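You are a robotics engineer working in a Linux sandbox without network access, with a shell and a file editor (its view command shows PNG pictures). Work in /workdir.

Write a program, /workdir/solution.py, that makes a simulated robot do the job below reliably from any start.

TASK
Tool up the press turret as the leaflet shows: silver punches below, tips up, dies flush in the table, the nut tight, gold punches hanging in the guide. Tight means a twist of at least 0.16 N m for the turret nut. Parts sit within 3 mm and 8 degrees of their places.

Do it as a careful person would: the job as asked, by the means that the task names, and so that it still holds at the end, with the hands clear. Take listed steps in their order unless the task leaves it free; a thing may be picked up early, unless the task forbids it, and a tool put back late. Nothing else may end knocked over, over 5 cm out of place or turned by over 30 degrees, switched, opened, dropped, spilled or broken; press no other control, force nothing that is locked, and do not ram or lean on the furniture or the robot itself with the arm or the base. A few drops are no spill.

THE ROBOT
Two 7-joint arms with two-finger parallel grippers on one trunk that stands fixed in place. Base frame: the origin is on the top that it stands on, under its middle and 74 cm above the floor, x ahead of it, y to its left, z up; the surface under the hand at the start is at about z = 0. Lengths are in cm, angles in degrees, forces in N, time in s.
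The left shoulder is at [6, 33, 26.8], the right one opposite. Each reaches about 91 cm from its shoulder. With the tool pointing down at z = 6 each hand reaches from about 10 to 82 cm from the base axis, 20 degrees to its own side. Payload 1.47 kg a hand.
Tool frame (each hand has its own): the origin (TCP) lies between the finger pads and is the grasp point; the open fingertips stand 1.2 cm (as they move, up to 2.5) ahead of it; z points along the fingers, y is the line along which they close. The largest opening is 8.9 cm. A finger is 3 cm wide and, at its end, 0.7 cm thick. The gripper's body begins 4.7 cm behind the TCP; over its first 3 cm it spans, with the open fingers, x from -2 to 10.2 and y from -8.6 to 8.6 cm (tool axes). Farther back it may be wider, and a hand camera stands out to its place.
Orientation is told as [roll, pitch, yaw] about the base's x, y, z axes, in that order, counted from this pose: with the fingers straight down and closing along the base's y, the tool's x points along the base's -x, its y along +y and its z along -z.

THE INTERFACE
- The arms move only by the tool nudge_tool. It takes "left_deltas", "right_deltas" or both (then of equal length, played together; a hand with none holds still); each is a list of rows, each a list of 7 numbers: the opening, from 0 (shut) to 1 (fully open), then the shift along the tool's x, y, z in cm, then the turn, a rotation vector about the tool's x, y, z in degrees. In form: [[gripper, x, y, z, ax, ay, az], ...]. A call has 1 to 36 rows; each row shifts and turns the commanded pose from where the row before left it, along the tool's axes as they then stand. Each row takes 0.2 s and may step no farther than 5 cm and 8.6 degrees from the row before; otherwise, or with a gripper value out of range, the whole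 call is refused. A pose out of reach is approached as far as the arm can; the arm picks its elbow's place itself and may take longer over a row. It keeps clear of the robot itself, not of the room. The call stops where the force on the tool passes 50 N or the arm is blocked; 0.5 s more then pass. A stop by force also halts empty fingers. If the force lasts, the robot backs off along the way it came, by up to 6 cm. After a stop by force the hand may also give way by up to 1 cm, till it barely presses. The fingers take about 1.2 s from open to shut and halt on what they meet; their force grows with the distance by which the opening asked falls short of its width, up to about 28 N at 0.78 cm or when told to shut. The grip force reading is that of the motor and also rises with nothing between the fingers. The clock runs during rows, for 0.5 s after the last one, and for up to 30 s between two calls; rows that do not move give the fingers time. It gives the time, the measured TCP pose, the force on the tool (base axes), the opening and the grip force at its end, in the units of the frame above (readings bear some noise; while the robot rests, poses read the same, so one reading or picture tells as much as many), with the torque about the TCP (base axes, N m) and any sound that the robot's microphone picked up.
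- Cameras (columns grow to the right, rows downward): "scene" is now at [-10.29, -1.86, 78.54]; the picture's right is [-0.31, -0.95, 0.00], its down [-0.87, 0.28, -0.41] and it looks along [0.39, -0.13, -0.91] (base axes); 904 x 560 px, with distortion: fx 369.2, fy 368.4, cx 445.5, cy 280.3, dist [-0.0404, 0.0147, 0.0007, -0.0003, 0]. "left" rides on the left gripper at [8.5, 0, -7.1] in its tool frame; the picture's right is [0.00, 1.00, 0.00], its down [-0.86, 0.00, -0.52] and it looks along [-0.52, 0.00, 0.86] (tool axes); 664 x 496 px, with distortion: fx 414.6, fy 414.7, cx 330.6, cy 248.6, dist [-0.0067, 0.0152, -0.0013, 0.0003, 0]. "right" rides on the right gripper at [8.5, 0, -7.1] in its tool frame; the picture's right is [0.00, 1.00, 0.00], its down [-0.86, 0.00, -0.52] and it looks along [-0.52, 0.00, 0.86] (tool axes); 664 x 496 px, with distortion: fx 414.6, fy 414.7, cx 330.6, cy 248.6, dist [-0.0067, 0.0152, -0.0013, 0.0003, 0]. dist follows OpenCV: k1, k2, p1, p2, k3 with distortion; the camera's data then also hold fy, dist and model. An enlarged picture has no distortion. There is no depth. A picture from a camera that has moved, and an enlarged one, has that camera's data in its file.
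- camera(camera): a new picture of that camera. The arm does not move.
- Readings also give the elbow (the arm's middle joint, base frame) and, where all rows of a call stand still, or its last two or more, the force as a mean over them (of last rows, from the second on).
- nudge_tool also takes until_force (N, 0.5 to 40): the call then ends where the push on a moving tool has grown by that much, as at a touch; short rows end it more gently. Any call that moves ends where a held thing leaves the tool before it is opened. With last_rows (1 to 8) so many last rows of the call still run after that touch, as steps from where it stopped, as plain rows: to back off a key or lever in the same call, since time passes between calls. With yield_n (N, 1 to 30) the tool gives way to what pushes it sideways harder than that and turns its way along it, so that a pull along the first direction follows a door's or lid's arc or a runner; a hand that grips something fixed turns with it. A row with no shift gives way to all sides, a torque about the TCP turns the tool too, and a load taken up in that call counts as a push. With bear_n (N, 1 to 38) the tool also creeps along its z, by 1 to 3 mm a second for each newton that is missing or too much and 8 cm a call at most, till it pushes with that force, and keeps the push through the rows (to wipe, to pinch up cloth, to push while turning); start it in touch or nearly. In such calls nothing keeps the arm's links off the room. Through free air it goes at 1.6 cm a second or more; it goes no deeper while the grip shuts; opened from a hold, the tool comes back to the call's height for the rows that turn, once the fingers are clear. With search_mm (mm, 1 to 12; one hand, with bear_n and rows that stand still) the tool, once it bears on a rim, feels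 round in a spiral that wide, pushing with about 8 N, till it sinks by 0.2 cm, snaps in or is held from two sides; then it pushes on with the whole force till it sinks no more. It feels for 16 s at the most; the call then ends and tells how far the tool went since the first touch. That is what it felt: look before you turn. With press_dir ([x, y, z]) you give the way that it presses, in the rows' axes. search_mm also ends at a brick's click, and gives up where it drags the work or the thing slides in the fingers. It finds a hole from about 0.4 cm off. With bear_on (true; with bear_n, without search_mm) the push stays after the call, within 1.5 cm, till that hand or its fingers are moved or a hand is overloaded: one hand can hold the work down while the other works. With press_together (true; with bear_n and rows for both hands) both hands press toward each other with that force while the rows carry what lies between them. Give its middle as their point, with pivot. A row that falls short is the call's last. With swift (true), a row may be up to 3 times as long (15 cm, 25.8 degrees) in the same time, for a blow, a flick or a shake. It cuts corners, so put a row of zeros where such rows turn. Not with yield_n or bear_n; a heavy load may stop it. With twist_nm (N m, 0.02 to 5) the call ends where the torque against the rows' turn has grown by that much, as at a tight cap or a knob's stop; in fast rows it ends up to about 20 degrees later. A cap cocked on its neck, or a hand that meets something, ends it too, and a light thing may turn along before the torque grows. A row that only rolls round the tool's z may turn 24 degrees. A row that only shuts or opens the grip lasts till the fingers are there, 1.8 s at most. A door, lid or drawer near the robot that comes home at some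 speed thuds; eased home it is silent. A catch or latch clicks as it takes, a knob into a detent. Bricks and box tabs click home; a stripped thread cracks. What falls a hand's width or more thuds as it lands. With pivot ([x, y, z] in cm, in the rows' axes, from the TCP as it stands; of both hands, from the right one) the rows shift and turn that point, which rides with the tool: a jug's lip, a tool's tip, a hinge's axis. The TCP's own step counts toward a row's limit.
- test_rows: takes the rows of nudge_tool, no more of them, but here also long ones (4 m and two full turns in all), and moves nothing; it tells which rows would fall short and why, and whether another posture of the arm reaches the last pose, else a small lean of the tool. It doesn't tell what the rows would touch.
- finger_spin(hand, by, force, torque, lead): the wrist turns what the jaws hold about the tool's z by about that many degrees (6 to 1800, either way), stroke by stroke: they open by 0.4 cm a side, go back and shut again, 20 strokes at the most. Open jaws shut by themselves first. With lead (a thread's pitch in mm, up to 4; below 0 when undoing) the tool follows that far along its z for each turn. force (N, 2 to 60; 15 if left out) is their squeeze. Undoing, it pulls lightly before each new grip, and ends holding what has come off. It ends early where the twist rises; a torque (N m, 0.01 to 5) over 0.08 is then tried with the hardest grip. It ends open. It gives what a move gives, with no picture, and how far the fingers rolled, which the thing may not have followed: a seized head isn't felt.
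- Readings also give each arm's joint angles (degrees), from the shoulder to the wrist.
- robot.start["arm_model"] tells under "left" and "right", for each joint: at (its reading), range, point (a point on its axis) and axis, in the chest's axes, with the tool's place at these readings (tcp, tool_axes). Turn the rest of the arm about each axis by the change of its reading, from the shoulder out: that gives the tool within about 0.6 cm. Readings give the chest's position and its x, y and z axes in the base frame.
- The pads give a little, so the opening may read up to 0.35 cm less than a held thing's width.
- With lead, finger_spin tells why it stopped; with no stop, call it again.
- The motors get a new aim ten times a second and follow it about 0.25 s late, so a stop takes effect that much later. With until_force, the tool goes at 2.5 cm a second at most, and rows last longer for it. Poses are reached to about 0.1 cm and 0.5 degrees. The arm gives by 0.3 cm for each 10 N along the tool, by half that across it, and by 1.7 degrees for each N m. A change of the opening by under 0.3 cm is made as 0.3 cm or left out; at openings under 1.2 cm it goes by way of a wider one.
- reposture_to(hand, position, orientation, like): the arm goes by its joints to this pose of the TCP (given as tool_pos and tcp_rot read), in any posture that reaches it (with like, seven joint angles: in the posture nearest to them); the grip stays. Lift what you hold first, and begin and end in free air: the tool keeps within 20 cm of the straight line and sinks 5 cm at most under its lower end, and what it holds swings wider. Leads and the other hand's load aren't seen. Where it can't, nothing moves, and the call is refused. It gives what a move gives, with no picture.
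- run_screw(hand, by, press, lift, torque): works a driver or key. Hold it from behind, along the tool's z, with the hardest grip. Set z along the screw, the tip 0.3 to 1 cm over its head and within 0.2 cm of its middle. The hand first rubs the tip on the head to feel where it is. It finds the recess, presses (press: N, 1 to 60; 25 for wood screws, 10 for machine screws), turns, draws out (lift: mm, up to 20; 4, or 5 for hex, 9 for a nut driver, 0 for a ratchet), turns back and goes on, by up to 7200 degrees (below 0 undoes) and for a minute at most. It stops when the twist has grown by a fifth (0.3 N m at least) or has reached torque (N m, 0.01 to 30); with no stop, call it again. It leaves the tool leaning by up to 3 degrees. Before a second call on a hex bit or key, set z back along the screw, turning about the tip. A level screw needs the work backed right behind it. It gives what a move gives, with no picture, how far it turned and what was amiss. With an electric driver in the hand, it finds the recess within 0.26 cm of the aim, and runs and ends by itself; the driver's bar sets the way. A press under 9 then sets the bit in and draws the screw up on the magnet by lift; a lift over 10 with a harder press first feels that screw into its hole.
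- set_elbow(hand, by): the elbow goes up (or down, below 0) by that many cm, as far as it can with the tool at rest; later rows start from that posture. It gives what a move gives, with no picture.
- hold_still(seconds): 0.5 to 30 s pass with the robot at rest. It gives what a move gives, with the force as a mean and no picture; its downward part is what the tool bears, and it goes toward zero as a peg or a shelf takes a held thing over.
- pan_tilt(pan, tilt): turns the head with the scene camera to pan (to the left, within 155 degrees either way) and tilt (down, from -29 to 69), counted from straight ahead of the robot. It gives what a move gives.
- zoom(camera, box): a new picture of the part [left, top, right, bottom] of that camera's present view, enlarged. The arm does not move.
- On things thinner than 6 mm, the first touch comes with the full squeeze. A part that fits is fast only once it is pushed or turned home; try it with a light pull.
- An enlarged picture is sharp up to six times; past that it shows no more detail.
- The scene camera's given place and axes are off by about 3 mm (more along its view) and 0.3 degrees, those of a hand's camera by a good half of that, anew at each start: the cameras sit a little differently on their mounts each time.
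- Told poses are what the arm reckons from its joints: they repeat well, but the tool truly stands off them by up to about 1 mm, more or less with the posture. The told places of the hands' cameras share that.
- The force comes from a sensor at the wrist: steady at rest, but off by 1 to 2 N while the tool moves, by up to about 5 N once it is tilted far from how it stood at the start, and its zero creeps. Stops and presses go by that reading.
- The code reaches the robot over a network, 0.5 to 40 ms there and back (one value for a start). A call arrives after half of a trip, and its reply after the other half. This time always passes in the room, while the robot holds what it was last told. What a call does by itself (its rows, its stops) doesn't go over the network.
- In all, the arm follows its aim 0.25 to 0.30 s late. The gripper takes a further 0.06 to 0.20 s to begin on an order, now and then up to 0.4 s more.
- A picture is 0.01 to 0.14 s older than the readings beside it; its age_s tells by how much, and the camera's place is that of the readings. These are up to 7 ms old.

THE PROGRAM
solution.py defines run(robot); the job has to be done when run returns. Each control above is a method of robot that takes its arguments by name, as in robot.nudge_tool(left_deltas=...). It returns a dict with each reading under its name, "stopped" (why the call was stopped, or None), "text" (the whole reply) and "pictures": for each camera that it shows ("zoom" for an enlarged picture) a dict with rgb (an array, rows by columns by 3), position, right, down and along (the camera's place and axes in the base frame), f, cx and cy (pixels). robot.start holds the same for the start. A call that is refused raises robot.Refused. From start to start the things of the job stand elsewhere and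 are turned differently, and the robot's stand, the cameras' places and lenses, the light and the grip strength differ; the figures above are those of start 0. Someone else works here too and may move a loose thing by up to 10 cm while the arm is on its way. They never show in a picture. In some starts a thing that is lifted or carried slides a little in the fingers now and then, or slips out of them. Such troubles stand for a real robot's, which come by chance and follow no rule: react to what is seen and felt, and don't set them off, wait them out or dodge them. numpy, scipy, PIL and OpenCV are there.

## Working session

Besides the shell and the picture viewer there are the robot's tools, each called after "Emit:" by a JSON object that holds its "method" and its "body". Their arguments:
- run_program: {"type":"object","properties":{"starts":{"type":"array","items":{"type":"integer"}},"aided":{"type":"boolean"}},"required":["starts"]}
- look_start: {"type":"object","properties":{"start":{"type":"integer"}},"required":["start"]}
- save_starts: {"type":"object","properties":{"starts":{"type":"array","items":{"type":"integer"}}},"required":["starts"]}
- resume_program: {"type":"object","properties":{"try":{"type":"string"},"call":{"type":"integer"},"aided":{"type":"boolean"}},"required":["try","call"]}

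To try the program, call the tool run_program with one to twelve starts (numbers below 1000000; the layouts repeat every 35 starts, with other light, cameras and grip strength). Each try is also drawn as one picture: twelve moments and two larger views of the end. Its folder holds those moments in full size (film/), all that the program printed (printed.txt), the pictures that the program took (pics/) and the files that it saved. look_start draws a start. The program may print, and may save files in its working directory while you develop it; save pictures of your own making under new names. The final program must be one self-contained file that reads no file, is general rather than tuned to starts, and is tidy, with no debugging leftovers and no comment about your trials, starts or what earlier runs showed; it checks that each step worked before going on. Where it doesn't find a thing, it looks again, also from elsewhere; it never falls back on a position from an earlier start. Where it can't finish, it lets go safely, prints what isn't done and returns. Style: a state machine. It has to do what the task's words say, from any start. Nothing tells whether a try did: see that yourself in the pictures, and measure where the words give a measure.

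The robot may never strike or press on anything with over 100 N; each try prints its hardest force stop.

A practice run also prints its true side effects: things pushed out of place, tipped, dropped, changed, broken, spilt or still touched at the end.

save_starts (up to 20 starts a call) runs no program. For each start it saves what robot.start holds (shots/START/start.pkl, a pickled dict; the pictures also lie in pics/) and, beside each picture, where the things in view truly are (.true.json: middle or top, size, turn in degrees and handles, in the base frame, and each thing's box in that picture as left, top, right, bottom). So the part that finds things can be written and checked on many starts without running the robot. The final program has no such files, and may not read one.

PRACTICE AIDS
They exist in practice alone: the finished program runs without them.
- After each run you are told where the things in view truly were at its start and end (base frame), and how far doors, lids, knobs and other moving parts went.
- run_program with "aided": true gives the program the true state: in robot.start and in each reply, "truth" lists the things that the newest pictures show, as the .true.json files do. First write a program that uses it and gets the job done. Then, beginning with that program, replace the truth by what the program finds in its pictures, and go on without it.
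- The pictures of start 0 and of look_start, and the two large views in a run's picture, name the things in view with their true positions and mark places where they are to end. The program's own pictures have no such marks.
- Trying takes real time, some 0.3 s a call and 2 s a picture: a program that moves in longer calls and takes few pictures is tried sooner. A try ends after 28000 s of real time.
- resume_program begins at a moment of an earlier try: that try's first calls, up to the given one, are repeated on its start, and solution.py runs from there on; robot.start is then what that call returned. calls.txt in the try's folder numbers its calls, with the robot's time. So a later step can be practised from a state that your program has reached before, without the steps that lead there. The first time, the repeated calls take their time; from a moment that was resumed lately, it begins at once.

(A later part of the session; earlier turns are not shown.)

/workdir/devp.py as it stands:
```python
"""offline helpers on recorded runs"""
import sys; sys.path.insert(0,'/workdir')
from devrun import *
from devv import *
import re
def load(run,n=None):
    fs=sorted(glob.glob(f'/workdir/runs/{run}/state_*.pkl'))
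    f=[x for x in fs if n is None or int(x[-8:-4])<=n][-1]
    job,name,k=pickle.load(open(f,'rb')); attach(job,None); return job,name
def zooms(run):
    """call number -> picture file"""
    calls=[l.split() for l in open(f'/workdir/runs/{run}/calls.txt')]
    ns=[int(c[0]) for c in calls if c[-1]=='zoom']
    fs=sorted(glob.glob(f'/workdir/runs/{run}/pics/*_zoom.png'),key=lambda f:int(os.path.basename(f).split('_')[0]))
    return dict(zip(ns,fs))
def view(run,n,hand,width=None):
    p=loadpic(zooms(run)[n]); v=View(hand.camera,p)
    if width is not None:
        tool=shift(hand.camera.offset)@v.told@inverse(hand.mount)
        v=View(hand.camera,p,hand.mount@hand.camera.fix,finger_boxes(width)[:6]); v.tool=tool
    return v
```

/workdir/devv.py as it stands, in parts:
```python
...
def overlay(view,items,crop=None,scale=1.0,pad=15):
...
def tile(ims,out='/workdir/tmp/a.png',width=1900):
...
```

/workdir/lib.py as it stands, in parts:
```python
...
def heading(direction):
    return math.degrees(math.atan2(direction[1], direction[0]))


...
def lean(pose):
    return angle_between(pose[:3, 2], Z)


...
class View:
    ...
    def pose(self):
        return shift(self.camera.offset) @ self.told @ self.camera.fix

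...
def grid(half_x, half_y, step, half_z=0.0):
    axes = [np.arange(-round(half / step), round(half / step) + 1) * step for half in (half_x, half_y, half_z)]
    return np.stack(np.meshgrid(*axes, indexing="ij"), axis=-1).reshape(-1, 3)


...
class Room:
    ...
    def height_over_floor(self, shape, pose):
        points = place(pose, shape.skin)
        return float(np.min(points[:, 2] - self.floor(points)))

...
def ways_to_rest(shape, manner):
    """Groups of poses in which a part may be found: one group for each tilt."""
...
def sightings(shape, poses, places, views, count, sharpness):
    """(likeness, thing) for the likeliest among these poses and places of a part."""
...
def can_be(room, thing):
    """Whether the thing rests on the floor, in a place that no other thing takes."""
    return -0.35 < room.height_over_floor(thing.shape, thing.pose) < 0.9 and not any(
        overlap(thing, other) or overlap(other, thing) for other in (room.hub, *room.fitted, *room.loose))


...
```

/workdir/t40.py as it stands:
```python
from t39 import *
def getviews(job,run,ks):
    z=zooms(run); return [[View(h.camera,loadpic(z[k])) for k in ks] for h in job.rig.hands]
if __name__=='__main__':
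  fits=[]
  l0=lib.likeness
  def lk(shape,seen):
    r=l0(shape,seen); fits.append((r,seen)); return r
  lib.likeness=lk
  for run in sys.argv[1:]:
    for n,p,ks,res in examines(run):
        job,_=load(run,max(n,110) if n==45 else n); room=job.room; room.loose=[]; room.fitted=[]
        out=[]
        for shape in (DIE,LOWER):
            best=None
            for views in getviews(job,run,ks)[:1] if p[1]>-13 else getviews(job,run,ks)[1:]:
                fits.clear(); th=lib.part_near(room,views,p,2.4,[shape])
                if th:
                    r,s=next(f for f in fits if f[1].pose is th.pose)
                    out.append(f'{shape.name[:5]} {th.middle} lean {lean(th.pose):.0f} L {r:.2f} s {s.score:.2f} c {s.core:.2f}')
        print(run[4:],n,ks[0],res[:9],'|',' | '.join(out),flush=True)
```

```bash
cd /workdir && ls shots | tr '\n' ' '; cat src/p4_arm.py; python - <<'EOF'
import json,glob,collections
names=collections.defaultdict(list)
for f in sorted(glob.glob('/workdir/shots/*/pics/*.true.json')):
    d=json.load(open(f))
    ts=d if isinstance(d,list) else d.get('things',d)
    for t in ts:
        n=t.get('name')
        if not any(k in n for k in ('punch','die','nut','hub')): names[n].append((f.split('/')[3],t.get('middle') or t.get('top'),t.get('size')))
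for n,v in names.items():
    print(n,len(v)); 
    for x in v[:4]: print('   ',x)
EOF
```

```text
0 1 10 11 12 13 14 15 16 17 18 19 2 20 21 22 23 24 25 26 27 28 29 3 30 31 32 33 34 4 5 6 7 8 9 # ---------------------------------------------------------------------------------------------------------------------
# The arm and the gripper
# ---------------------------------------------------------------------------------------------------------------------

FULL_OPENING = 8.9


def fingertip(opening):
    """How far the fingertips stand ahead of the TCP: the fingers swing on links."""
    return 2.52 - 5.5 + math.sqrt(5.5 ** 2 - ((opening - 1.9) / 2) ** 2)


def finger_boxes(opening):
    tip, inner = fingertip(opening), opening / 2
    boxes = []
    for half_x, y0, y1, back, front in ((1.5, 0, 0.75, 5.0, 0), (1.05, 0.75, 1.4, 4.3, 1.15), (1.45, 0, 1.8, 6.5, 4.1),
                                        (0.7, 1.8, 3.0, 6.5, 5.0), (0.7, 1.0, 5.1, 9.5, 6.3)):
        boxes.append((np.array([-half_x, inner + y0, tip - back]), np.array([half_x, inner + y1, tip - front])))
        boxes.append((np.array([-half_x, -inner - y1, tip - back]), np.array([half_x, -inner - y0, tip - front])))
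    return boxes


BODY_BOXES = [((-2.1, -5.1, -7.6), (2.4, 5.1, -4.7)), ((-3.0, -5.1, -11.0), (3.0, 5.1, -7.6)),
              ((-3.8, -5.1, -18.0), (3.8, 5.3, -11.0)), ((-6.0, -3.0, -12.5), (-3.0, 3.0, -8.1)),
              ((3.0, -0.8, -12.5), (8.0, 0.8, -8.8)), ((7.4, -1.8, -10.4), (10.3, 1.8, -6.4))]
CORNER_SIGNS = np.array(list(itertools.product((-1, 1), repeat=3)))
LINK_RADIUS = 6.0
WRIST = 22.0                                            # from the TCP back to the wrist


@functools.lru_cache(maxsize=64)
def hand_boxes(opening):
    """The middles, half sizes and corners of boxes that cover the gripper, in the tool's frame."""
    low, high = np.array(finger_boxes(opening) + BODY_BOXES, np.float32).transpose(1, 0, 2)
    middles, halves = (low + high) / 2, (high - low) / 2
    return middles, halves, (middles[:, None] + halves[:, None] * CORNER_SIGNS).reshape(-1, 3)


class Arm:
    """The kinematics of one arm."""

    def __init__(self, model, chest):
        self.zero, self.limits = np.array(model["at"]), np.array(model["range"])
        self.points, self.axes = place(chest, model["point"]), np.array(model["axis"]) @ chest[:3, :3].T
        self.tool = shift(model["tcp"])
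        self.tool[:3, :3] = Rotation.from_matrix(np.array(model["tool_axes"]).T).as_matrix()
        self.tool = chest @ self.tool
        self.shoulder = self.points[0]

    def forward(self, joints):
        """The tool's pose, and a point and the axis of each joint."""
        pose, points, axes = np.eye(4), np.empty((7, 3)), np.empty((7, 3))
        for k, degrees in enumerate(joints - self.zero):
            points[k], axes[k] = place(pose, self.points[k]), pose[:3, :3] @ self.axes[k]
            link = turn(self.axes[k], degrees)
            link[:3, 3] = self.points[k] - link[:3, :3] @ self.points[k]
            pose = pose @ link
        return pose @ self.tool, points, axes

    def solve(self, goal, joints, rounds=25):
        """The joint angles nearest to the given ones that put the tool at the goal, or None."""
        for _ in range(rounds):
            pose, points, axes = self.forward(joints)
            error = np.r_[goal[:3, 3] - pose[:3, 3], 25 * cv2.Rodrigues(goal[:3, :3] @ pose[:3, :3].T)[0].ravel()]
            if np.abs(error).max() < 0.15:
                return joints
            jacobian = np.c_[np.cross(axes, pose[:3, 3] - points), 25 * axes].T
            step = np.degrees(jacobian.T @ np.linalg.solve(jacobian @ jacobian.T + 4 * np.eye(6), error))
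            joints = np.clip(joints + step / max(1, np.abs(step).max() / 25), *self.limits.T)
        return None

    def posture(self, goal):
        """The elbow-up posture for the goal, or None where it is out of reach."""
        bearing = heading(goal[:3, 3] - WRIST * goal[:3, 2] - self.shoulder)
        joints = np.array([bearing * np.sign(self.axes[0, 2]), 0, 0, 100, 0, 80, 0.0])
        pose, _, axes = self.forward(joints)
        spin = np.dot(turn_of(aligned(goal, pose[:3, 2]) @ inverse(pose)), axes[6])
        for last in (spin, spin - math.copysign(360, spin)):
            joints[6] = np.clip(last, *self.limits[6])
            solved = self.solve(goal, joints)
            if solved is not None or abs(spin) < 130:
                return solved
        return None

    def strain(self, joints):
        """Zero for an easy posture; 1 and more close to a joint's limit, at full stretch or with a straight wrist."""
        room = np.minimum(joints - self.limits[:, 0], self.limits[:, 1] - joints)
        room[3] = min(room[3] + 4, joints[3] - 26)
        room[4] = min(room[4], 100 - abs(joints[4]))
        room[5] = min(room[5], joints[5] - 4)
        return float(np.sum(np.maximum(0, (26 - room) / 18) ** 2))

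    def balls(self, joints):
        """The middles of balls, of LINK_RADIUS, that cover the wrist and the forearm."""
        pose, points, _ = self.forward(joints)
        heel = pose[:3, 3] - 23 * pose[:3, 2]
        return np.array([pose[:3, 3] - 19 * pose[:3, 2], heel, (heel + points[4]) / 2,
                         *(points[4] + t * (points[3] - points[4]) for t in (0, 0.2, 0.4, 0.7, 1))])


turret leaflet 12
    ('10', None, [42.0, 19.3, 26.5])
    ('10', None, [42.0, 19.3, 26.5])
    ('10', None, [42.0, 19.3, 26.5])
    ('12', None, [42.0, 19.3, 26.5])
work t-shirt 6
    ('12', None, None)
    ('12', None, None)
    ('12', None, None)
    ('29', None, None)
```

```bash
cd /workdir && ls shots/1 shots/1/pics; cat mont.py | head -30; python - <<'EOF'
import cv2,glob,numpy as np
ims=[]
for s in (0,1,2,3,6,7,8,9,10,16,18,19):
    f=glob.glob(f'/workdir/shots/{s}/pics/*scene.png')[0]
    im=cv2.resize(cv2.imread(f),(452,280),interpolation=cv2.INTER_AREA); cv2.putText(im,str(s),(5,25),0,1,(0,0,255),2); ims.append(im)
cv2.imwrite('/workdir/tmp/a.png',np.vstack([np.hstack(ims[i:i+3]) for i in range(0,12,3)]))
EOF
```

```text
shots/1:
pics
start.pkl

shots/1/pics:
000_left.json
000_left.png
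000_left.true.json
000_right.json
000_right.png
000_right.true.json
000_scene.json
000_scene.png
000_scene.true.json
import sys
from PIL import Image, ImageDraw
def mont(files,out='tmp/a.png',cols=2,scale=1.0):
    ims=[Image.open(f).convert('RGB') for f in files]
    w=int(max(i.width for i in ims)*scale); h=int(max(i.height for i in ims)*scale)
    W=Image.new('RGB',(w*cols,h*((len(ims)+cols-1)//cols)))
    for k,(i,f) in enumerate(zip(ims,files)):
        i=i.resize((int(i.width*scale),int(i.height*scale)),Image.LANCZOS); ImageDraw.Draw(i).text((4,4),f.split('/')[-1],fill=(255,0,0))
        W.paste(i,(k%cols*w,k//cols*h))
    W.save(out)
if __name__=='__main__': mont(sys.argv[3:],cols=int(sys.argv[1]),scale=float(sys.argv[2]))
```

View /workdir/tmp/a.png

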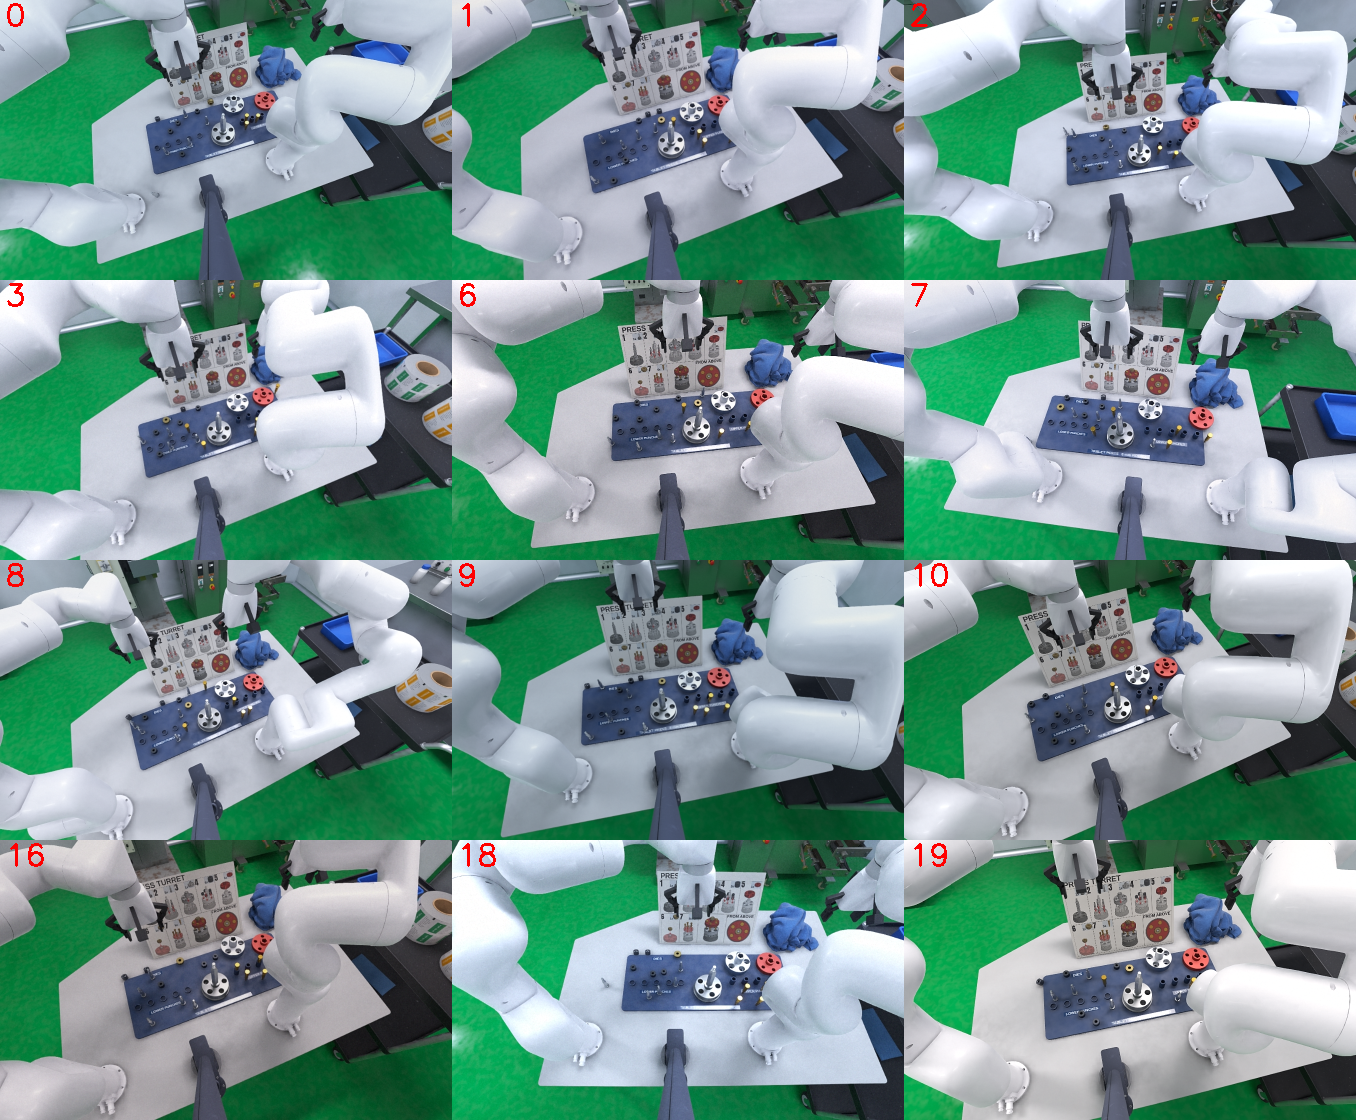

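```bash
cd /workdir && grep -n -E '^(==|     [a-z]|      examine|      best sight|[a-z_]+: )' runs/025_start50/log.txt | grep -v -E '^[0-9]+:== .*(approach|sight|take|carry|line_up|insert|release|check|choose)' | cut -c1-150 | grep -n -E 'search|examine|nut|upper|: the' | head -70; cat t39.py
```

```text
3:24:== [45] t=66 real=56 search  left
4:28:      examine [ 27.76 -50.56   0.79] -> None
5:29:      examine [45.22 -3.38  1.23] -> ('die', array([45.24, -3.37,  1.21]), 90)
6:30:      examine [ 27.22 -47.95   3.58] -> None
7:32:      examine [ 27.78 -50.53   0.84] -> ('upper punch', array([ 27.76, -50.46,   0.74]), 86)
9:34:     upper punch [ 20.57 -30.07   4.25] lean 0
10:35:     upper punch [ 34.67 -17.07   4.25] lean 0
12:37:     upper punch [ 21.18 -36.37   4.25] lean 0
15:40:     upper punch [ 26.25 -32.08   4.26] lean 0
22:47:     nut [ 41.29 -14.08   1.76] lean 1
25:50:     upper punch [ 27.76 -50.46   0.74] lean 86
32:106:carry: the left hand did not get through: stopped in row 8 (left hand): the held thing left the tool; the commanded pose is now the measured one
34:109:== [213] t=360 real=506 search  left
35:112:      examine [ 27.82 -50.5    0.85] -> ('nut', array([ 27.53, -50.78,   1.76]), 88)
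36:113:      examine [17.99  6.66  1.24] -> ('lower punch', array([18.05,  6.59,  1.41]), 90)
37:114:      examine [ 21.38 -37.73   4.2 ] -> None
38:116:     upper punch [ 34.7  -17.05   4.25] lean 0
41:119:     nut [ 27.53 -50.78   1.76] lean 88
42:120:     upper punch [ 20.62 -30.06   4.22] lean 0
49:127:     upper punch [ 21.23 -36.41   4.06] lean 0
50:128:     upper punch [ 26.3  -32.06   4.26] lean 0
60:192:      examine [20.94 -1.05  1.59] -> ('lower punch', array([20.95, -0.93,  1.42]), 94)
64:210:      examine [20.94 -1.05  1.59] -> ('lower punch', array([21.63, -1.02,  1.46]), 92)
68:227:      examine [20.94 -1.05  1.59] -> ('lower punch', array([21.56, -0.77,  1.4 ]), 94)
72:244:      examine [20.94 -1.05  1.59] -> ('lower punch', array([21.76, -1.12,  1.37]), 94)
76:261:      examine [20.94 -1.05  1.59] -> ('lower punch', array([21.85, -0.53,  1.45]), 94)
80:278:      examine [20.94 -1.05  1.59] -> ('lower punch', array([19.6 , -1.67,  3.97]), 24)
83:284:      examine [19.6  -1.67  3.97] -> ('lower punch', array([21.64, -0.77,  1.49]), 93)
99:429:      examine [38.94 -1.05  2.  ] -> ('die', array([38.99, -0.99,  1.9 ]), 90)
103:447:      examine [38.94  1.95  2.09] -> ('die', array([38.83,  1.84,  1.63]), 0)
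108:493:     plan nut [ 27.53 -50.78   1.76] right yaw 179 lean 13 5.2 [0, 10.0, 20]
109:496:      best sight nut: [ 27.24 -51.27   1.72] lean 89.6 score 0.16/0.21
110:497:      examine [ 27.53 -50.78   1.76] -> ('nut', array([ 27.86, -51.22,   1.97]), 91)
111:499:     plan nut [ 27.86 -51.22   1.97] right yaw -179 lean 31 5.2 [0, 10.0, 20]
112:502:      best sight nut: [ 29.02 -50.78   1.99] lean 90.9 score 0.39/0.14
113:508:take: the fingers missed the nut
115:510:== [719] t=1288 real=1794 search  right
116:512:      examine [ 21.14 -36.4    4.19] -> ('upper punch', array([ 21.2 , -36.36,   4.19]), 1)
117:513:      examine [ 34.66 -17.12   4.24] -> ('upper punch', array([ 34.67, -17.02,   4.14]), 1)
118:515:      examine [ 28.2  -51.2    0.84] -> ('upper punch', array([ 28.25, -51.15,   0.71]), 86)
119:516:     upper punch [ 20.59 -30.07   4.24] lean 0
120:517:     upper punch [ 21.2  -36.36   4.19] lean 1
121:518:     upper punch [ 26.28 -32.06   4.25] lean 0
122:519:     upper punch [ 34.67 -17.02   4.14] lean 1
123:520:     nut [ 41.28 -14.07   1.8 ] lean 0
124:521:     upper punch [ 28.25 -51.15   0.71] lean 86
125:523:     plan nut [ 41.28 -14.07   1.8 ] right yaw -119 lean 0 5.2 None
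126:526:      best sight nut: [ 41.35 -14.04   0.8 ] lean 0.0 score 0.55/0.88
127:538:== [802] t=1410 real=1938 tighten nut right
128:548:     plan upper punch [ 34.67 -17.02   4.14] right yaw 133 lean 1 3.9 None
129:551:      best sight upper punch: [ 34.71 -17.09   0.8 ] lean 0.0 score 0.70/0.50
130:571:     plan upper punch [ 26.28 -32.06   4.25] left yaw 87 lean 0 3.9 None
131:574:      best sight upper punch: [ 26.32 -32.08   0.8 ] lean 0.1 score 0.73/0.46
132:594:     plan upper punch [ 20.59 -30.07   4.24] left yaw -168 lean 15 3.9 None
133:597:      best sight upper punch: [ 20.7  -30.06   0.8 ] lean 0.0 score 0.75/0.61
134:617:     plan upper punch [ 21.2  -36.36   4.19] left yaw -159 lean 15 3.9 None
135:620:      best sight upper punch: [ 21.31 -36.35   0.8 ] lean 0.1 score 0.86/0.77
136:640:     plan upper punch [ 28.25 -51.15   0.71] right yaw -83 lean 56 3.9 None
137:643:      best sight upper punch: [ 27.93 -47.82   0.41] lean 86.4 score 0.59/0.47
138:647:take: the right hand did not get through: stopped in row 2 (right hand): the arm was blocked (forearm on something outside); the commanded pose is
140:649:== [893] t=1711 real=2503 search  right
141:651:      examine [ 28.49 -51.36   0.05] -> ('upper punch', array([ 28.23, -51.15,   0.74]), 86)
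142:652:     upper punch [ 28.23 -51.15   0.74] lean 86
143:654:     plan upper punch [ 28.23 -51.15   0.74] right yaw -83 lean 56 3.9 None
144:657:      best sight upper punch: [ 27.93 -47.83   0.44] lean 86.3 score 0.62/0.53
145:661:take: the fingers met something on their way to the upper punch
147:663:== [945] t=1763 real=2567 search  right
148:665:      examine [ 28.23 -51.23   0.8 ] -> ('upper punch', array([ 28.24, -51.15,   0.72]), 86)
149:666:     upper punch [ 28.24 -51.15   0.72] lean 86
150:668:     plan upper punch [ 28.24 -51.15   0.72] right yaw 97 lean 4 3.9 [86]
"""re-run the examine calls of recorded runs, print the best candidates with scores"""
from devp import *
import json
def examines(run):
    z=zooms(run); zs=sorted(z)
    calls={int(l.split()[0]):l.split()[-1] for l in open(f'/workdir/runs/{run}/calls.txt')}
    log=open(f'/workdir/runs/{run}/log.txt').read().split('\n'); n=0; out=[]
    big=[]
    for k in zs:
        c=json.load(open(z[k].replace('.png','.json')))
        big.append((k,c))
    for l in log:
        m=re.match(r'== \[(\d+)\]',l)
        if m: n=int(m.group(1)); last=n
        m=re.match(r'\s+examine \[([^\]]*)\] -> (.*)',l)
        if m:
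            p=np.array(m.group(1).split(),float); ks=[]
            for k,c in big:
                if k<=last: continue
                d=p-np.array(c['position']); dist=np.linalg.norm(d)
                if abs(dist-36)<1 and angle_between(d,np.array(c['along']))<1.5: ks.append(k)
                elif ks: break
                if len(ks)==3: break
            if ks: last=ks[-1]; out.append((n,p,ks,m.group(2)))
    return out
def which_hand(job,run,k):
    return None
if __name__=='__main__':
  for run in sys.argv[1:]:
    z=zooms(run)
    for n,p,ks,res in examines(run):
        job,_=load(run,n); room=job.room; room.loose=[]
        views=[]
        for k in ks:
            pic=loadpic(z[k]); side=os.path.basename(z[k])
            views.append(pic)
        cams=[]
        for k in ks:
            js=[x for x in open(f'/workdir/runs/{run}/calls.txt') if int(x.split()[0])==k]
        print(run,n,p,ks,res[:60])
```

```bash
cd /workdir && python t39.py 025_start50 | head -8; cat t42.py; cat devv.py
```

```text
025_start50 45 [ 27.76 -50.56   0.79] [88, 91, 94] None
025_start50 45 [45.22 -3.38  1.23] [97, 100, 103] ('die', array([45.24, -3.37,  1.21]), 90)
025_start50 45 [ 27.22 -47.95   3.58] [106, 109, 112] None
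025_start50 45 [ 27.78 -50.53   0.84] [151, 154, 157] ('upper punch', array([ 27.76, -50.46,   0.74]), 86)
025_start50 213 [ 27.82 -50.5    0.85] [254, 257, 260] ('nut', array([ 27.53, -50.78,   1.76]), 88)
025_start50 213 [17.99  6.66  1.24] [263, 266, 269] ('lower punch', array([18.05,  6.59,  1.41]), 90)
025_start50 213 [ 21.38 -37.73   4.2 ] [272, 275, 278] None
025_start50 357 [20.94 -1.05  1.59] [367, 370, 373] ('lower punch', array([20.95, -0.93,  1.42]), 94)
"""cache: (run, views(best camera per view), thing) for examine calls"""
from t40 import *
from devh import pack
D=[]
for run in sys.argv[2:]:
    z=zooms(run)
    for n,p,ks,res in examines(run):
        job,_=load(run,max(n,140) if n==45 else n); room=job.room; room.loose=[]; room.fitted=[]
        m=re.match(r"\('([a-z ]+)', array\(\[([^\]]*)\]\), (\d+)",res)
        shapes=[k.shape for k in LEAFLET_ORDER if m and k.shape.name==m.group(1)]
        VV=getviews(job,run,ks)
        if shapes and shapes[0].round:
            shape=shapes[0]; mid=np.array(m.group(2).split(','),float); tilt=int(m.group(3))
            poses=[shift(mid)@turn(Z,y)@turn(Y,tilt)@shift(0,0,-shape.length/2) for y in range(0,360,4 if tilt>5 else 360)]
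            best=None
            for combo in itertools.product((0,1),repeat=len(ks)):
                views=[VV[c][i] for i,c in enumerate(combo)]
                s=best_fit(shape,poses,np.zeros((1,3)),0.1,views,(0.1,0.1,0.1,2,2,2),reaches=(0.15,0.1,0.07,0.07))
                sc=s.score-0.3*np.linalg.norm(Thing(shape,s.pose).middle-mid)
                if best is None or sc>best[0]: best=(sc,combo,s)
            D.append(dict(run=run,n=n,p=p,ks=ks,combo=best[1],shape=shape.name,pose=best[2].pose))
        elif not shapes:
            D.append(dict(run=run,n=n,p=p,ks=ks,combo=(int(p[1]<-13),)*len(ks),shape=None,pose=None))
pickle.dump(D,open(sys.argv[1],'wb'))
import json,cv2,numpy as np,glob
def loadpic(f):
    c=json.load(open(f.replace('.png','.json'))); c={k:(np.array(v) if isinstance(v,list) else v) for k,v in c.items()}
    c['rgb']=cv2.imread(f)[...,::-1].copy(); return c
def overlay(view,items,crop=None,scale=1.0,pad=15):
    im=cv2.resize(view.rgb,None,fx=scale,fy=scale,interpolation=cv2.INTER_CUBIC); allp=[]
    for it in items:
        shape,pose=it[:2]
        pts,uv,depth,n=view.drawn(shape,pose,shape.spacing); sh=view.shows(uv,depth)
        if sh.sum()<2: continue
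        uv=uv[sh];n=n[sh]; off,sure=view.nearest_edges(uv,n,max(1,0.02*view.f/np.median(depth)))
        allp.append(uv)
        for p,s in zip(uv,sure):
            col=it[2] if len(it)>2 else ((0,255,0) if s>.4 else (255,0,0))
            cv2.circle(im,tuple(np.round(((p+.5)*scale-.5)*16).astype(int)),12,col,-1,cv2.LINE_AA,4)
    if crop and allp:
        a=np.vstack(allp)*scale; lo=np.maximum(a.min(0)-pad,0).astype(int); hi=(a.max(0)+pad).astype(int); im=im[lo[1]:hi[1],lo[0]:hi[0]]
    return im
def tile(ims,out='/workdir/tmp/a.png',width=1900):
    rows=[[]];w=0
    for i in ims:
        if w+i.shape[1]>width and rows[-1]: rows.append([]);w=0
        rows[-1].append(i);w+=i.shape[1]+3
    R=[]
    for r in rows:
        h=max(i.shape[0] for i in r); R.append(np.hstack([np.pad(i,((0,h-i.shape[0]+3),(0,3),(0,0))) for i in r]))
    W=max(r.shape[1] for r in R); cv2.imwrite(out,np.vstack([np.pad(r,((0,0),(0,W-r.shape[1]),(0,0))) for r in R])[...,::-1])
```

```bash
cd /workdir && sed -n 1,20p t40.py; cat > t47.py <<'EOF'
from t40 import *
np.set_printoptions(precision=2,suppress=True)
run='025_start50'
job,_=load(run,200); room=job.room; room.loose=[]; room.fitted=[]
ims=[]
for ks,p in (([88,91,94],[27.76,-50.56,.79]),([151,154,157],[27.78,-50.53,.84]),([254,257,260],[27.82,-50.5,.85])):
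    VV=getviews(job,run,ks); views=VV[1]; p=np.array(p)
    print(ks,[v.pose[:3,3] for v in views])
    places=p*(1,1,0)+grid(2.4,2.4,0.3); places=np.vstack([places+h*Z for h in (0,.4,.8,1.6)])
    best={}
    for shape in (UPPER,NUT):
        for poses in ways_to_rest(shape,FALLEN):
            for s,t in sightings(shape,poses,places,views,3,0.07):
                print('  ',shape.name,round(s,2),t.middle,round(lean(t.pose)),round(heading(t.pose[:3,2])),can_be(room,t),round(room.height_over_floor(shape,t.pose),2))
                if s>best.get(shape,(0,))[0]: best[shape]=(s,t)
    for v in views:
        ims.append(overlay(v,[(UPPER,best[UPPER][1].pose)],scale=0.8)[60:340,110:420])
tile(ims,width=960)
EOF
python t47.py
```

```text
from t39 import *
def getviews(job,run,ks):
    z=zooms(run); return [[View(h.camera,loadpic(z[k])) for k in ks] for h in job.rig.hands]
if __name__=='__main__':
  fits=[]
  l0=lib.likeness
  def lk(shape,seen):
    r=l0(shape,seen); fits.append((r,seen)); return r
  lib.likeness=lk
  for run in sys.argv[1:]:
    for n,p,ks,res in examines(run):
        job,_=load(run,max(n,110) if n==45 else n); room=job.room; room.loose=[]; room.fitted=[]
        out=[]
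        for shape in (DIE,LOWER):
            best=None
            for views in getviews(job,run,ks)[:1] if p[1]>-13 else getviews(job,run,ks)[1:]:
                fits.clear(); th=lib.part_near(room,views,p,2.4,[shape])
                if th:
                    r,s=next(f for f in fits if f[1].pose is th.pose)
                    out.append(f'{shape.name[:5]} {th.middle} lean {lean(th.pose):.0f} L {r:.2f} s {s.score:.2f} c {s.core:.2f}')
[88, 91, 94] [array([ 19.31, -57.81,  35.25]), array([ 25.84, -61.61,  35.18]), array([ 38.24, -46.73,  35.21])]
   upper punch 0.76 [ 27.79 -50.45   0.71] 86 -90 False -0.39
   upper punch 0.39 [ 28.66 -50.44   0.56] 89 100 False -0.94
   upper punch 0.36 [ 28.33 -49.41   1.22] 90 82 False -0.53
   upper punch 0.25 [ 27.72 -51.82   3.42] 178 66 True -0.01
   upper punch 0.2 [ 27.39 -53.09   3.27] 178 20 True -0.16
   nut 0.2 [ 28.01 -52.96   1.22] 22 135 True -0.02
   nut 0.21 [ 27.73 -52.8    1.57] 37 -66 True 0.19
   nut 0.48 [ 27.75 -51.22   2.03] 87 -179 True 0.41
   nut 0.46 [ 27.72 -51.18   1.59] 93 -1 True -0.04
   nut 0.4 [ 27.48 -52.23   2.35] 89 -1 True 0.74
   nut 0.25 [ 28.03 -52.89   1.23] 157 -43 True -0.17
   nut 0.19 [ 27.72 -52.84   1.53] 143 126 True -0.07
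   nut 0.21 [ 27.88 -52.85   0.73] 172 87 False -0.37
[151, 154, 157] [array([ 18.96, -57.55,  35.08]), array([ 25.83, -61.52,  35.31]), array([ 38.2 , -46.67,  35.29])]
   upper punch 0.76 [ 27.76 -50.46   0.74] 86 -90 True -0.27
   upper punch 0.42 [ 28.36 -50.45   0.74] 94 90 False -0.5
   upper punch 0.37 [ 28.05 -49.46   1.46] 88 88 True -0.2
   upper punch 0.24 [ 27.75 -51.79   3.43] 179 83 True 0.01
   upper punch 0.21 [ 27.42 -53.12   3.37] 178 65 True -0.05
   nut 0.2 [ 28.06 -52.93   1.15] 23 132 True -0.11
   nut 0.22 [ 27.47 -52.45   1.18] 34 -48 True -0.18
   nut 0.45 [ 27.8  -51.19   1.91] 89 -179 True 0.31
   nut 0.47 [ 27.51 -50.83   2.03] 88 -1 True 0.41
   nut 0.41 [ 27.46 -52.34   3.27] 90 179 False 1.67
   nut 0.2 [ 27.84 -52.85   1.53] 158 -31 True 0.14
   nut 0.22 [ 27.89 -52.87   0.69] 173 67 False -0.37
   nut 0.2 [ 28.09 -51.77   0.66] 178 -101 True -0.28
[254, 257, 260] [array([ 19.42, -57.68,  35.3 ]), array([ 25.82, -61.45,  35.25]), array([ 38.31, -46.68,  35.32])]
   upper punch 0.75 [ 27.78 -50.44   0.68] 86 -90 False -0.53
   upper punch 0.36 [ 28.11 -50.37   2.38] 91 91 True 0.6
   upper punch 0.34 [ 28.39 -49.37   1.24] 89 81 False -0.45
   upper punch 0.25 [ 27.81 -51.78   3.54] 178 109 True 0.12
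   upper punch 0.21 [ 27.43 -53.09   3.32] 178 58 True -0.1
   nut 0.21 [ 28.05 -52.89   1.15] 23 135 True -0.11
   nut 0.19 [ 27.62 -52.75   1.69] 31 -62 True 0.36
   nut 0.47 [ 27.84 -50.77   1.79] 89 -178 True 0.18
   nut 0.47 [ 27.52 -50.86   1.74] 88 -1 True 0.13
   nut 0.4 [ 27.78 -52.22   2.31] 88 178 True 0.7
   nut 0.2 [ 27.81 -52.83   1.99] 160 -45 True 0.63
   nut 0.2 [ 27.55 -52.81   1.37] 144 116 True -0.23
   nut 0.22 [ 27.83 -52.5    0.97] 172 95 True -0.13
```

View /workdir/tmp/a.png

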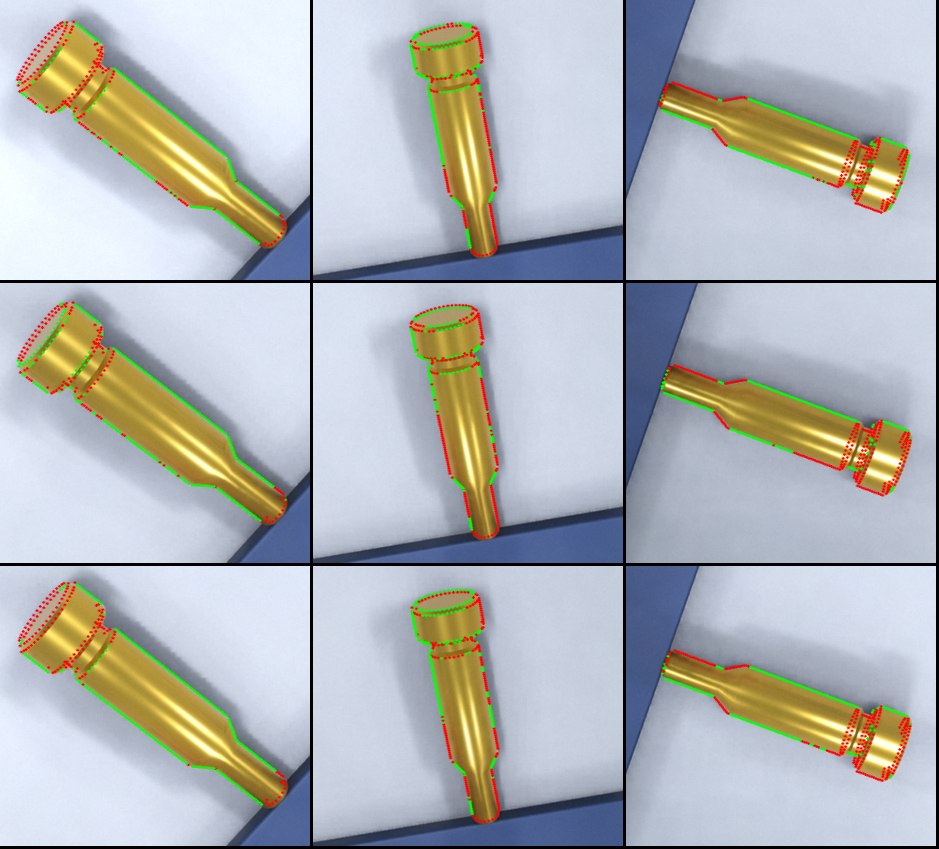

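```bash
cd /workdir && cat src/p2_shapes.py | sed -n 85,162p; grep -h 'examine \[' runs/02[0-5]_start*/log.txt | grep -v None | sed -E "s/.*-> \('([a-z ]+)'.*, ([0-9]+)\)/\1/" | sort | uniq -c; cat src/p6_hand.py | sed -n 1,60p
```

```text
            cosine = (r0 + (r1 - r0) / (z1 - z0) * (eye[2] - z0)) / max(distance, 1e-6)
            if abs(cosine) < 0.9:
                for a in (bearing - math.acos(cosine), bearing + math.acos(cosine)):
                    out = np.array([math.cos(a), math.sin(a), 0.0])
                    curves.append(line(r0 * out + z0 * Z, r1 * out + z1 * Z, spacing * 0.5))
        points, tangents = (np.vstack(part) for part in zip(*curves))
        sight = eye - points
        sight /= np.linalg.norm(sight, axis=1, keepdims=True)
        ray = points[:, None] + sight[:, None] * np.geomspace(0.2, 1.3 * self.length + self.radius, 20)[:, None]
        wall = np.interp(ray[..., 2], self.heights, self.radii, left=0, right=0)
        inside = (np.hypot(ray[..., 0], ray[..., 1]) < wall - 0.02) & (np.abs(ray[..., 2] - points[:, None, 2]) > 0.16)
        seen = ~inside.any(axis=1) & (np.abs(np.sum(sight * tangents, axis=1)) < 0.93)
        return points[seen], tangents[seen]


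class Sheet(Shape):
    """A flat thing, known by its border."""

    def __init__(self, name, corners, rims=(), filled=False):
        reach = np.linalg.norm(corners, axis=1).max()
        super().__init__(name, [(reach, 0), (reach, np.max(corners, axis=0)[2])], list(rims), polygon(corners), 0.5, False)
        if filled:
            sides = line(corners[0], corners[3], 1.0)[0], line(corners[1], corners[2], 1.0)[0]
            self.skin = np.vstack([line(a, b, 1.0)[0] for a, b in zip(*sides)])
        else:
            self.skin = np.vstack([line(a, b, 0.4)[0] for a, b in self.lines])

    def edges(self, eye, spacing):
        return self.drawing(spacing)


@functools.lru_cache(maxsize=None)
def upper_part(shape, height):
    """What is to be seen of a turned solid that is sunk into a hole up to this height."""
    outline = [(np.interp(height, shape.heights, shape.radii), height)] + [(r, z) for r, z in shape.outline if z > height]
    return Shape(shape.name, outline, [rim for rim in shape.rims if rim[3] >= height])


def upended(shape, name):
    top = shape.outline[-1][1]
    return Shape(name, [(r, top - z) for r, z in reversed(shape.outline)],
                 [(x, y, r, top - z) for x, y, r, z in shape.rims])


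LOWER = Shape("lower punch",
              [(0.85, 0), (0.95, 0.1), (0.95, 0.9), (0.85, 1.0), (0.55, 1.0), (0.55, 1.3), (0.7, 1.45), (0.7, 4.75),
               (0.4, 5.25), (0.4, 6.72), (0.32, 6.8)],
              centred((0.85, 0), (0.95, 0.1), (0.95, 0.9), (0.85, 1.0), (0.7, 1.45), (0.33, 6.8)))
UPPER = upended(LOWER, "upper punch")
DIE = Shape("die", [(1.12, 0), (1.2, 0.08), (1.2, 1.72), (1.12, 1.8)],
            centred((0.43, 0.12), (1.12, 0), (1.2, 0.08), (1.2, 1.72), (1.12, 1.8), (0.56, 1.8), (0.43, 1.68)))
NUT = Shape("nut", [(1.1, 0), (1.1, 0.4), (1.48, 0.4), (1.6, 0.52), (1.6, 1.68), (1.48, 1.8)],
            centred((0.62, 0), (1.1, 0), (1.1, 0.4), (1.59, 0.52), (1.59, 1.68), (1.48, 1.8), (0.62, 1.8)), spacing=0.15)
HUB = Shape("hub", [(5.6, 0), (5.6, 0.98), (5.2, 0.98), (5.2, 3.78), (1.7, 3.78), (1.7, 5.8), (1.2, 5.8), (1.2, 15.6),
                    (0.6, 16.4), (0.6, 18.6)],
            centred((5.6, 0.98), (5.2, 3.78)) + at_stations((1.09, 3.78), (0.99, 3.68)), spacing=0.25, round=False)
TABLE = Shape("die table", [(5.2, 0), (5.2, 2.87), (5.11, 3.0), (1.65, 3.0), (1.65, 7.06), (1.56, 7.2)],
              centred((5.2, 2.87), (5.11, 3.0), (1.65, 7.06), (1.56, 7.2)) + at_stations((1.33, 3.0), (1.24, 2.87)),
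              pentagon(1.04, 7.2), spacing=0.25, round=False)
GUIDE = Shape("punch guide", [(5.2, 0), (5.2, 1.87), (5.11, 2.0), (1.65, 2.0), (1.65, 3.46), (1.56, 3.6)],
              centred((5.2, 1.87), (5.11, 2.0), (1.65, 3.46), (1.56, 3.6)) + at_stations((0.82, 2.0), (0.73, 1.87)),
              pentagon(1.04, 3.6), spacing=0.25, round=False)
DISC_TOPS = {HUB: 4.0, TABLE: 3.0, GUIDE: 2.0}

MAT_HALF, MAT_TOP = np.array([13.0, 34.0]), 0.8
RING = Shape("ring", [(1.27, 0), (1.27, 0.8)], centred((1.27, 0.78), (1.0, 0.8)))
TUBE = Shape("tube", [(1.05, 0), (1.05, 3.6)], centred((1.05, 3.6), (0.78, 3.6)))
HOLDERS = [(shape, shift(-1.2, side * (10.5 + 5 * k), 0)) for shape, side in ((RING, 1), (TUBE, -1)) for k in range(5)]
MAT = Sheet("mat", [(*(MAT_HALF * signs), 0) for signs in ((1, 1), (-1, 1), (-1, -1), (1, -1))],
            [(*at[:2, 3], radius, z) for shape, at in HOLDERS for _, _, radius, z in shape.rims])
LEAFLET = Sheet("leaflet", [(0, 21, 0.3), (0, -21, 0.3), (15.1, -21, 26.4), (15.1, 21, 26.4)], filled=True)
LEAFLET.skin = np.vstack([LEAFLET.skin, *(line((0, y, 0.3), (19.3, y, 0.3), 0.8)[0] for y in (-21, 21))])       # with its foot
PEDESTAL = Shape("pedestal", [(6.4, 0), (6.4, 18), (10, 20), (10, 33)])
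MAST = Shape("mast", [(5.8, 0), (5.8, 70)])
HEAP = Shape("heap of cloth", [(0, 0), (0, 13)])
HEAP.skin = line((0, 0, 0), (0, 0, 13), 1.3)[0]


     65 die
      1 die table
     30 lower punch
      7 nut
      2 punch guide
     63 upper punch
# ---------------------------------------------------------------------------------------------------------------------
# Moving a hand and taking pictures
# ---------------------------------------------------------------------------------------------------------------------

class Setback(Exception):
    """A step did not work out."""


class NoWay(Setback):
    """The arm cannot get to a pose; it has not moved."""


def tool_pose(position, yaw, tilt=0.0):
    """The fingers down, and the camera looking towards the yaw; the tilt lifts the camera's side of the hand."""
    return shift(position) @ turn(Z, yaw) @ DOWN @ turn(Y, tilt)


def attitude(tool):
    """The tool's yaw, and the rotation vector that leans it from there."""
    plumb = aligned(tool, -Z)
    return heading(-plumb[:3, 0]), turn_of(tool @ inverse(plumb))


def enlarged(robot, camera, box, *in_the_way):
    box = np.clip(np.ravel(box), 0, np.tile(camera.size, 2))
    return View(camera, robot.zoom(camera=camera.name, box=[float(edge) for edge in box])["pictures"]["zoom"], *in_the_way)


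def box_around(camera, pose, points, most=6.0):
    """The box round these points in the picture of a camera at this pose, for an enlargement of `most` at the most."""
    local = place(inverse(pose), points)
    uv = np.clip(camera.f * local[:, :2] / np.maximum(local[:, 2:], 1.0) + camera.centre, 0, camera.size)
    half = camera.size / 2 * max(1 / most, *(np.ptp(uv, axis=0) / camera.size))
    middle = np.clip((uv.min(axis=0) + uv.max(axis=0)) / 2, half, camera.size - half)
    return [middle - half, middle + half]


def surroundings(shape, pose, margin, top=None):
    """Points that enclose the shape, or its part below `top`, with a margin."""
    return place(pose, np.vstack([circle(0, 0, shape.radius + margin, z, 1.0)[0]
                                  for z in (-margin, (shape.length if top is None else top) + margin)]))


class Hand:
    """One arm with its gripper and camera.  Every move is reckoned from the measured pose."""

    def __init__(self, robot, side):
        start = robot.start
        chest = shift(start["chest position"])
        chest[:3, :3] = Rotation.from_matrix(np.array(start["chest axes"]).T).as_matrix()
        self.robot, self.side, self.sign = robot, side, 1 if side == "left" else -1
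        self.arm = Arm(start["arm_model"][side], chest)
        self.camera = Camera(side, start["pictures"][side])
        self.misreading = np.zeros(3)                   # by how much the newest picture has corrected the tool's place
        self.note(start)
        self.mount = inverse(self.pose) @ told_pose(start["pictures"][side])
        self.opening = FULL_OPENING
        self.barred = []                                # poses that the arm has turned out not to reach
        self.parking = tool_pose(self.arm.shoulder + (17, 27 * self.sign, 12), 180 + 58 * self.sign)
```

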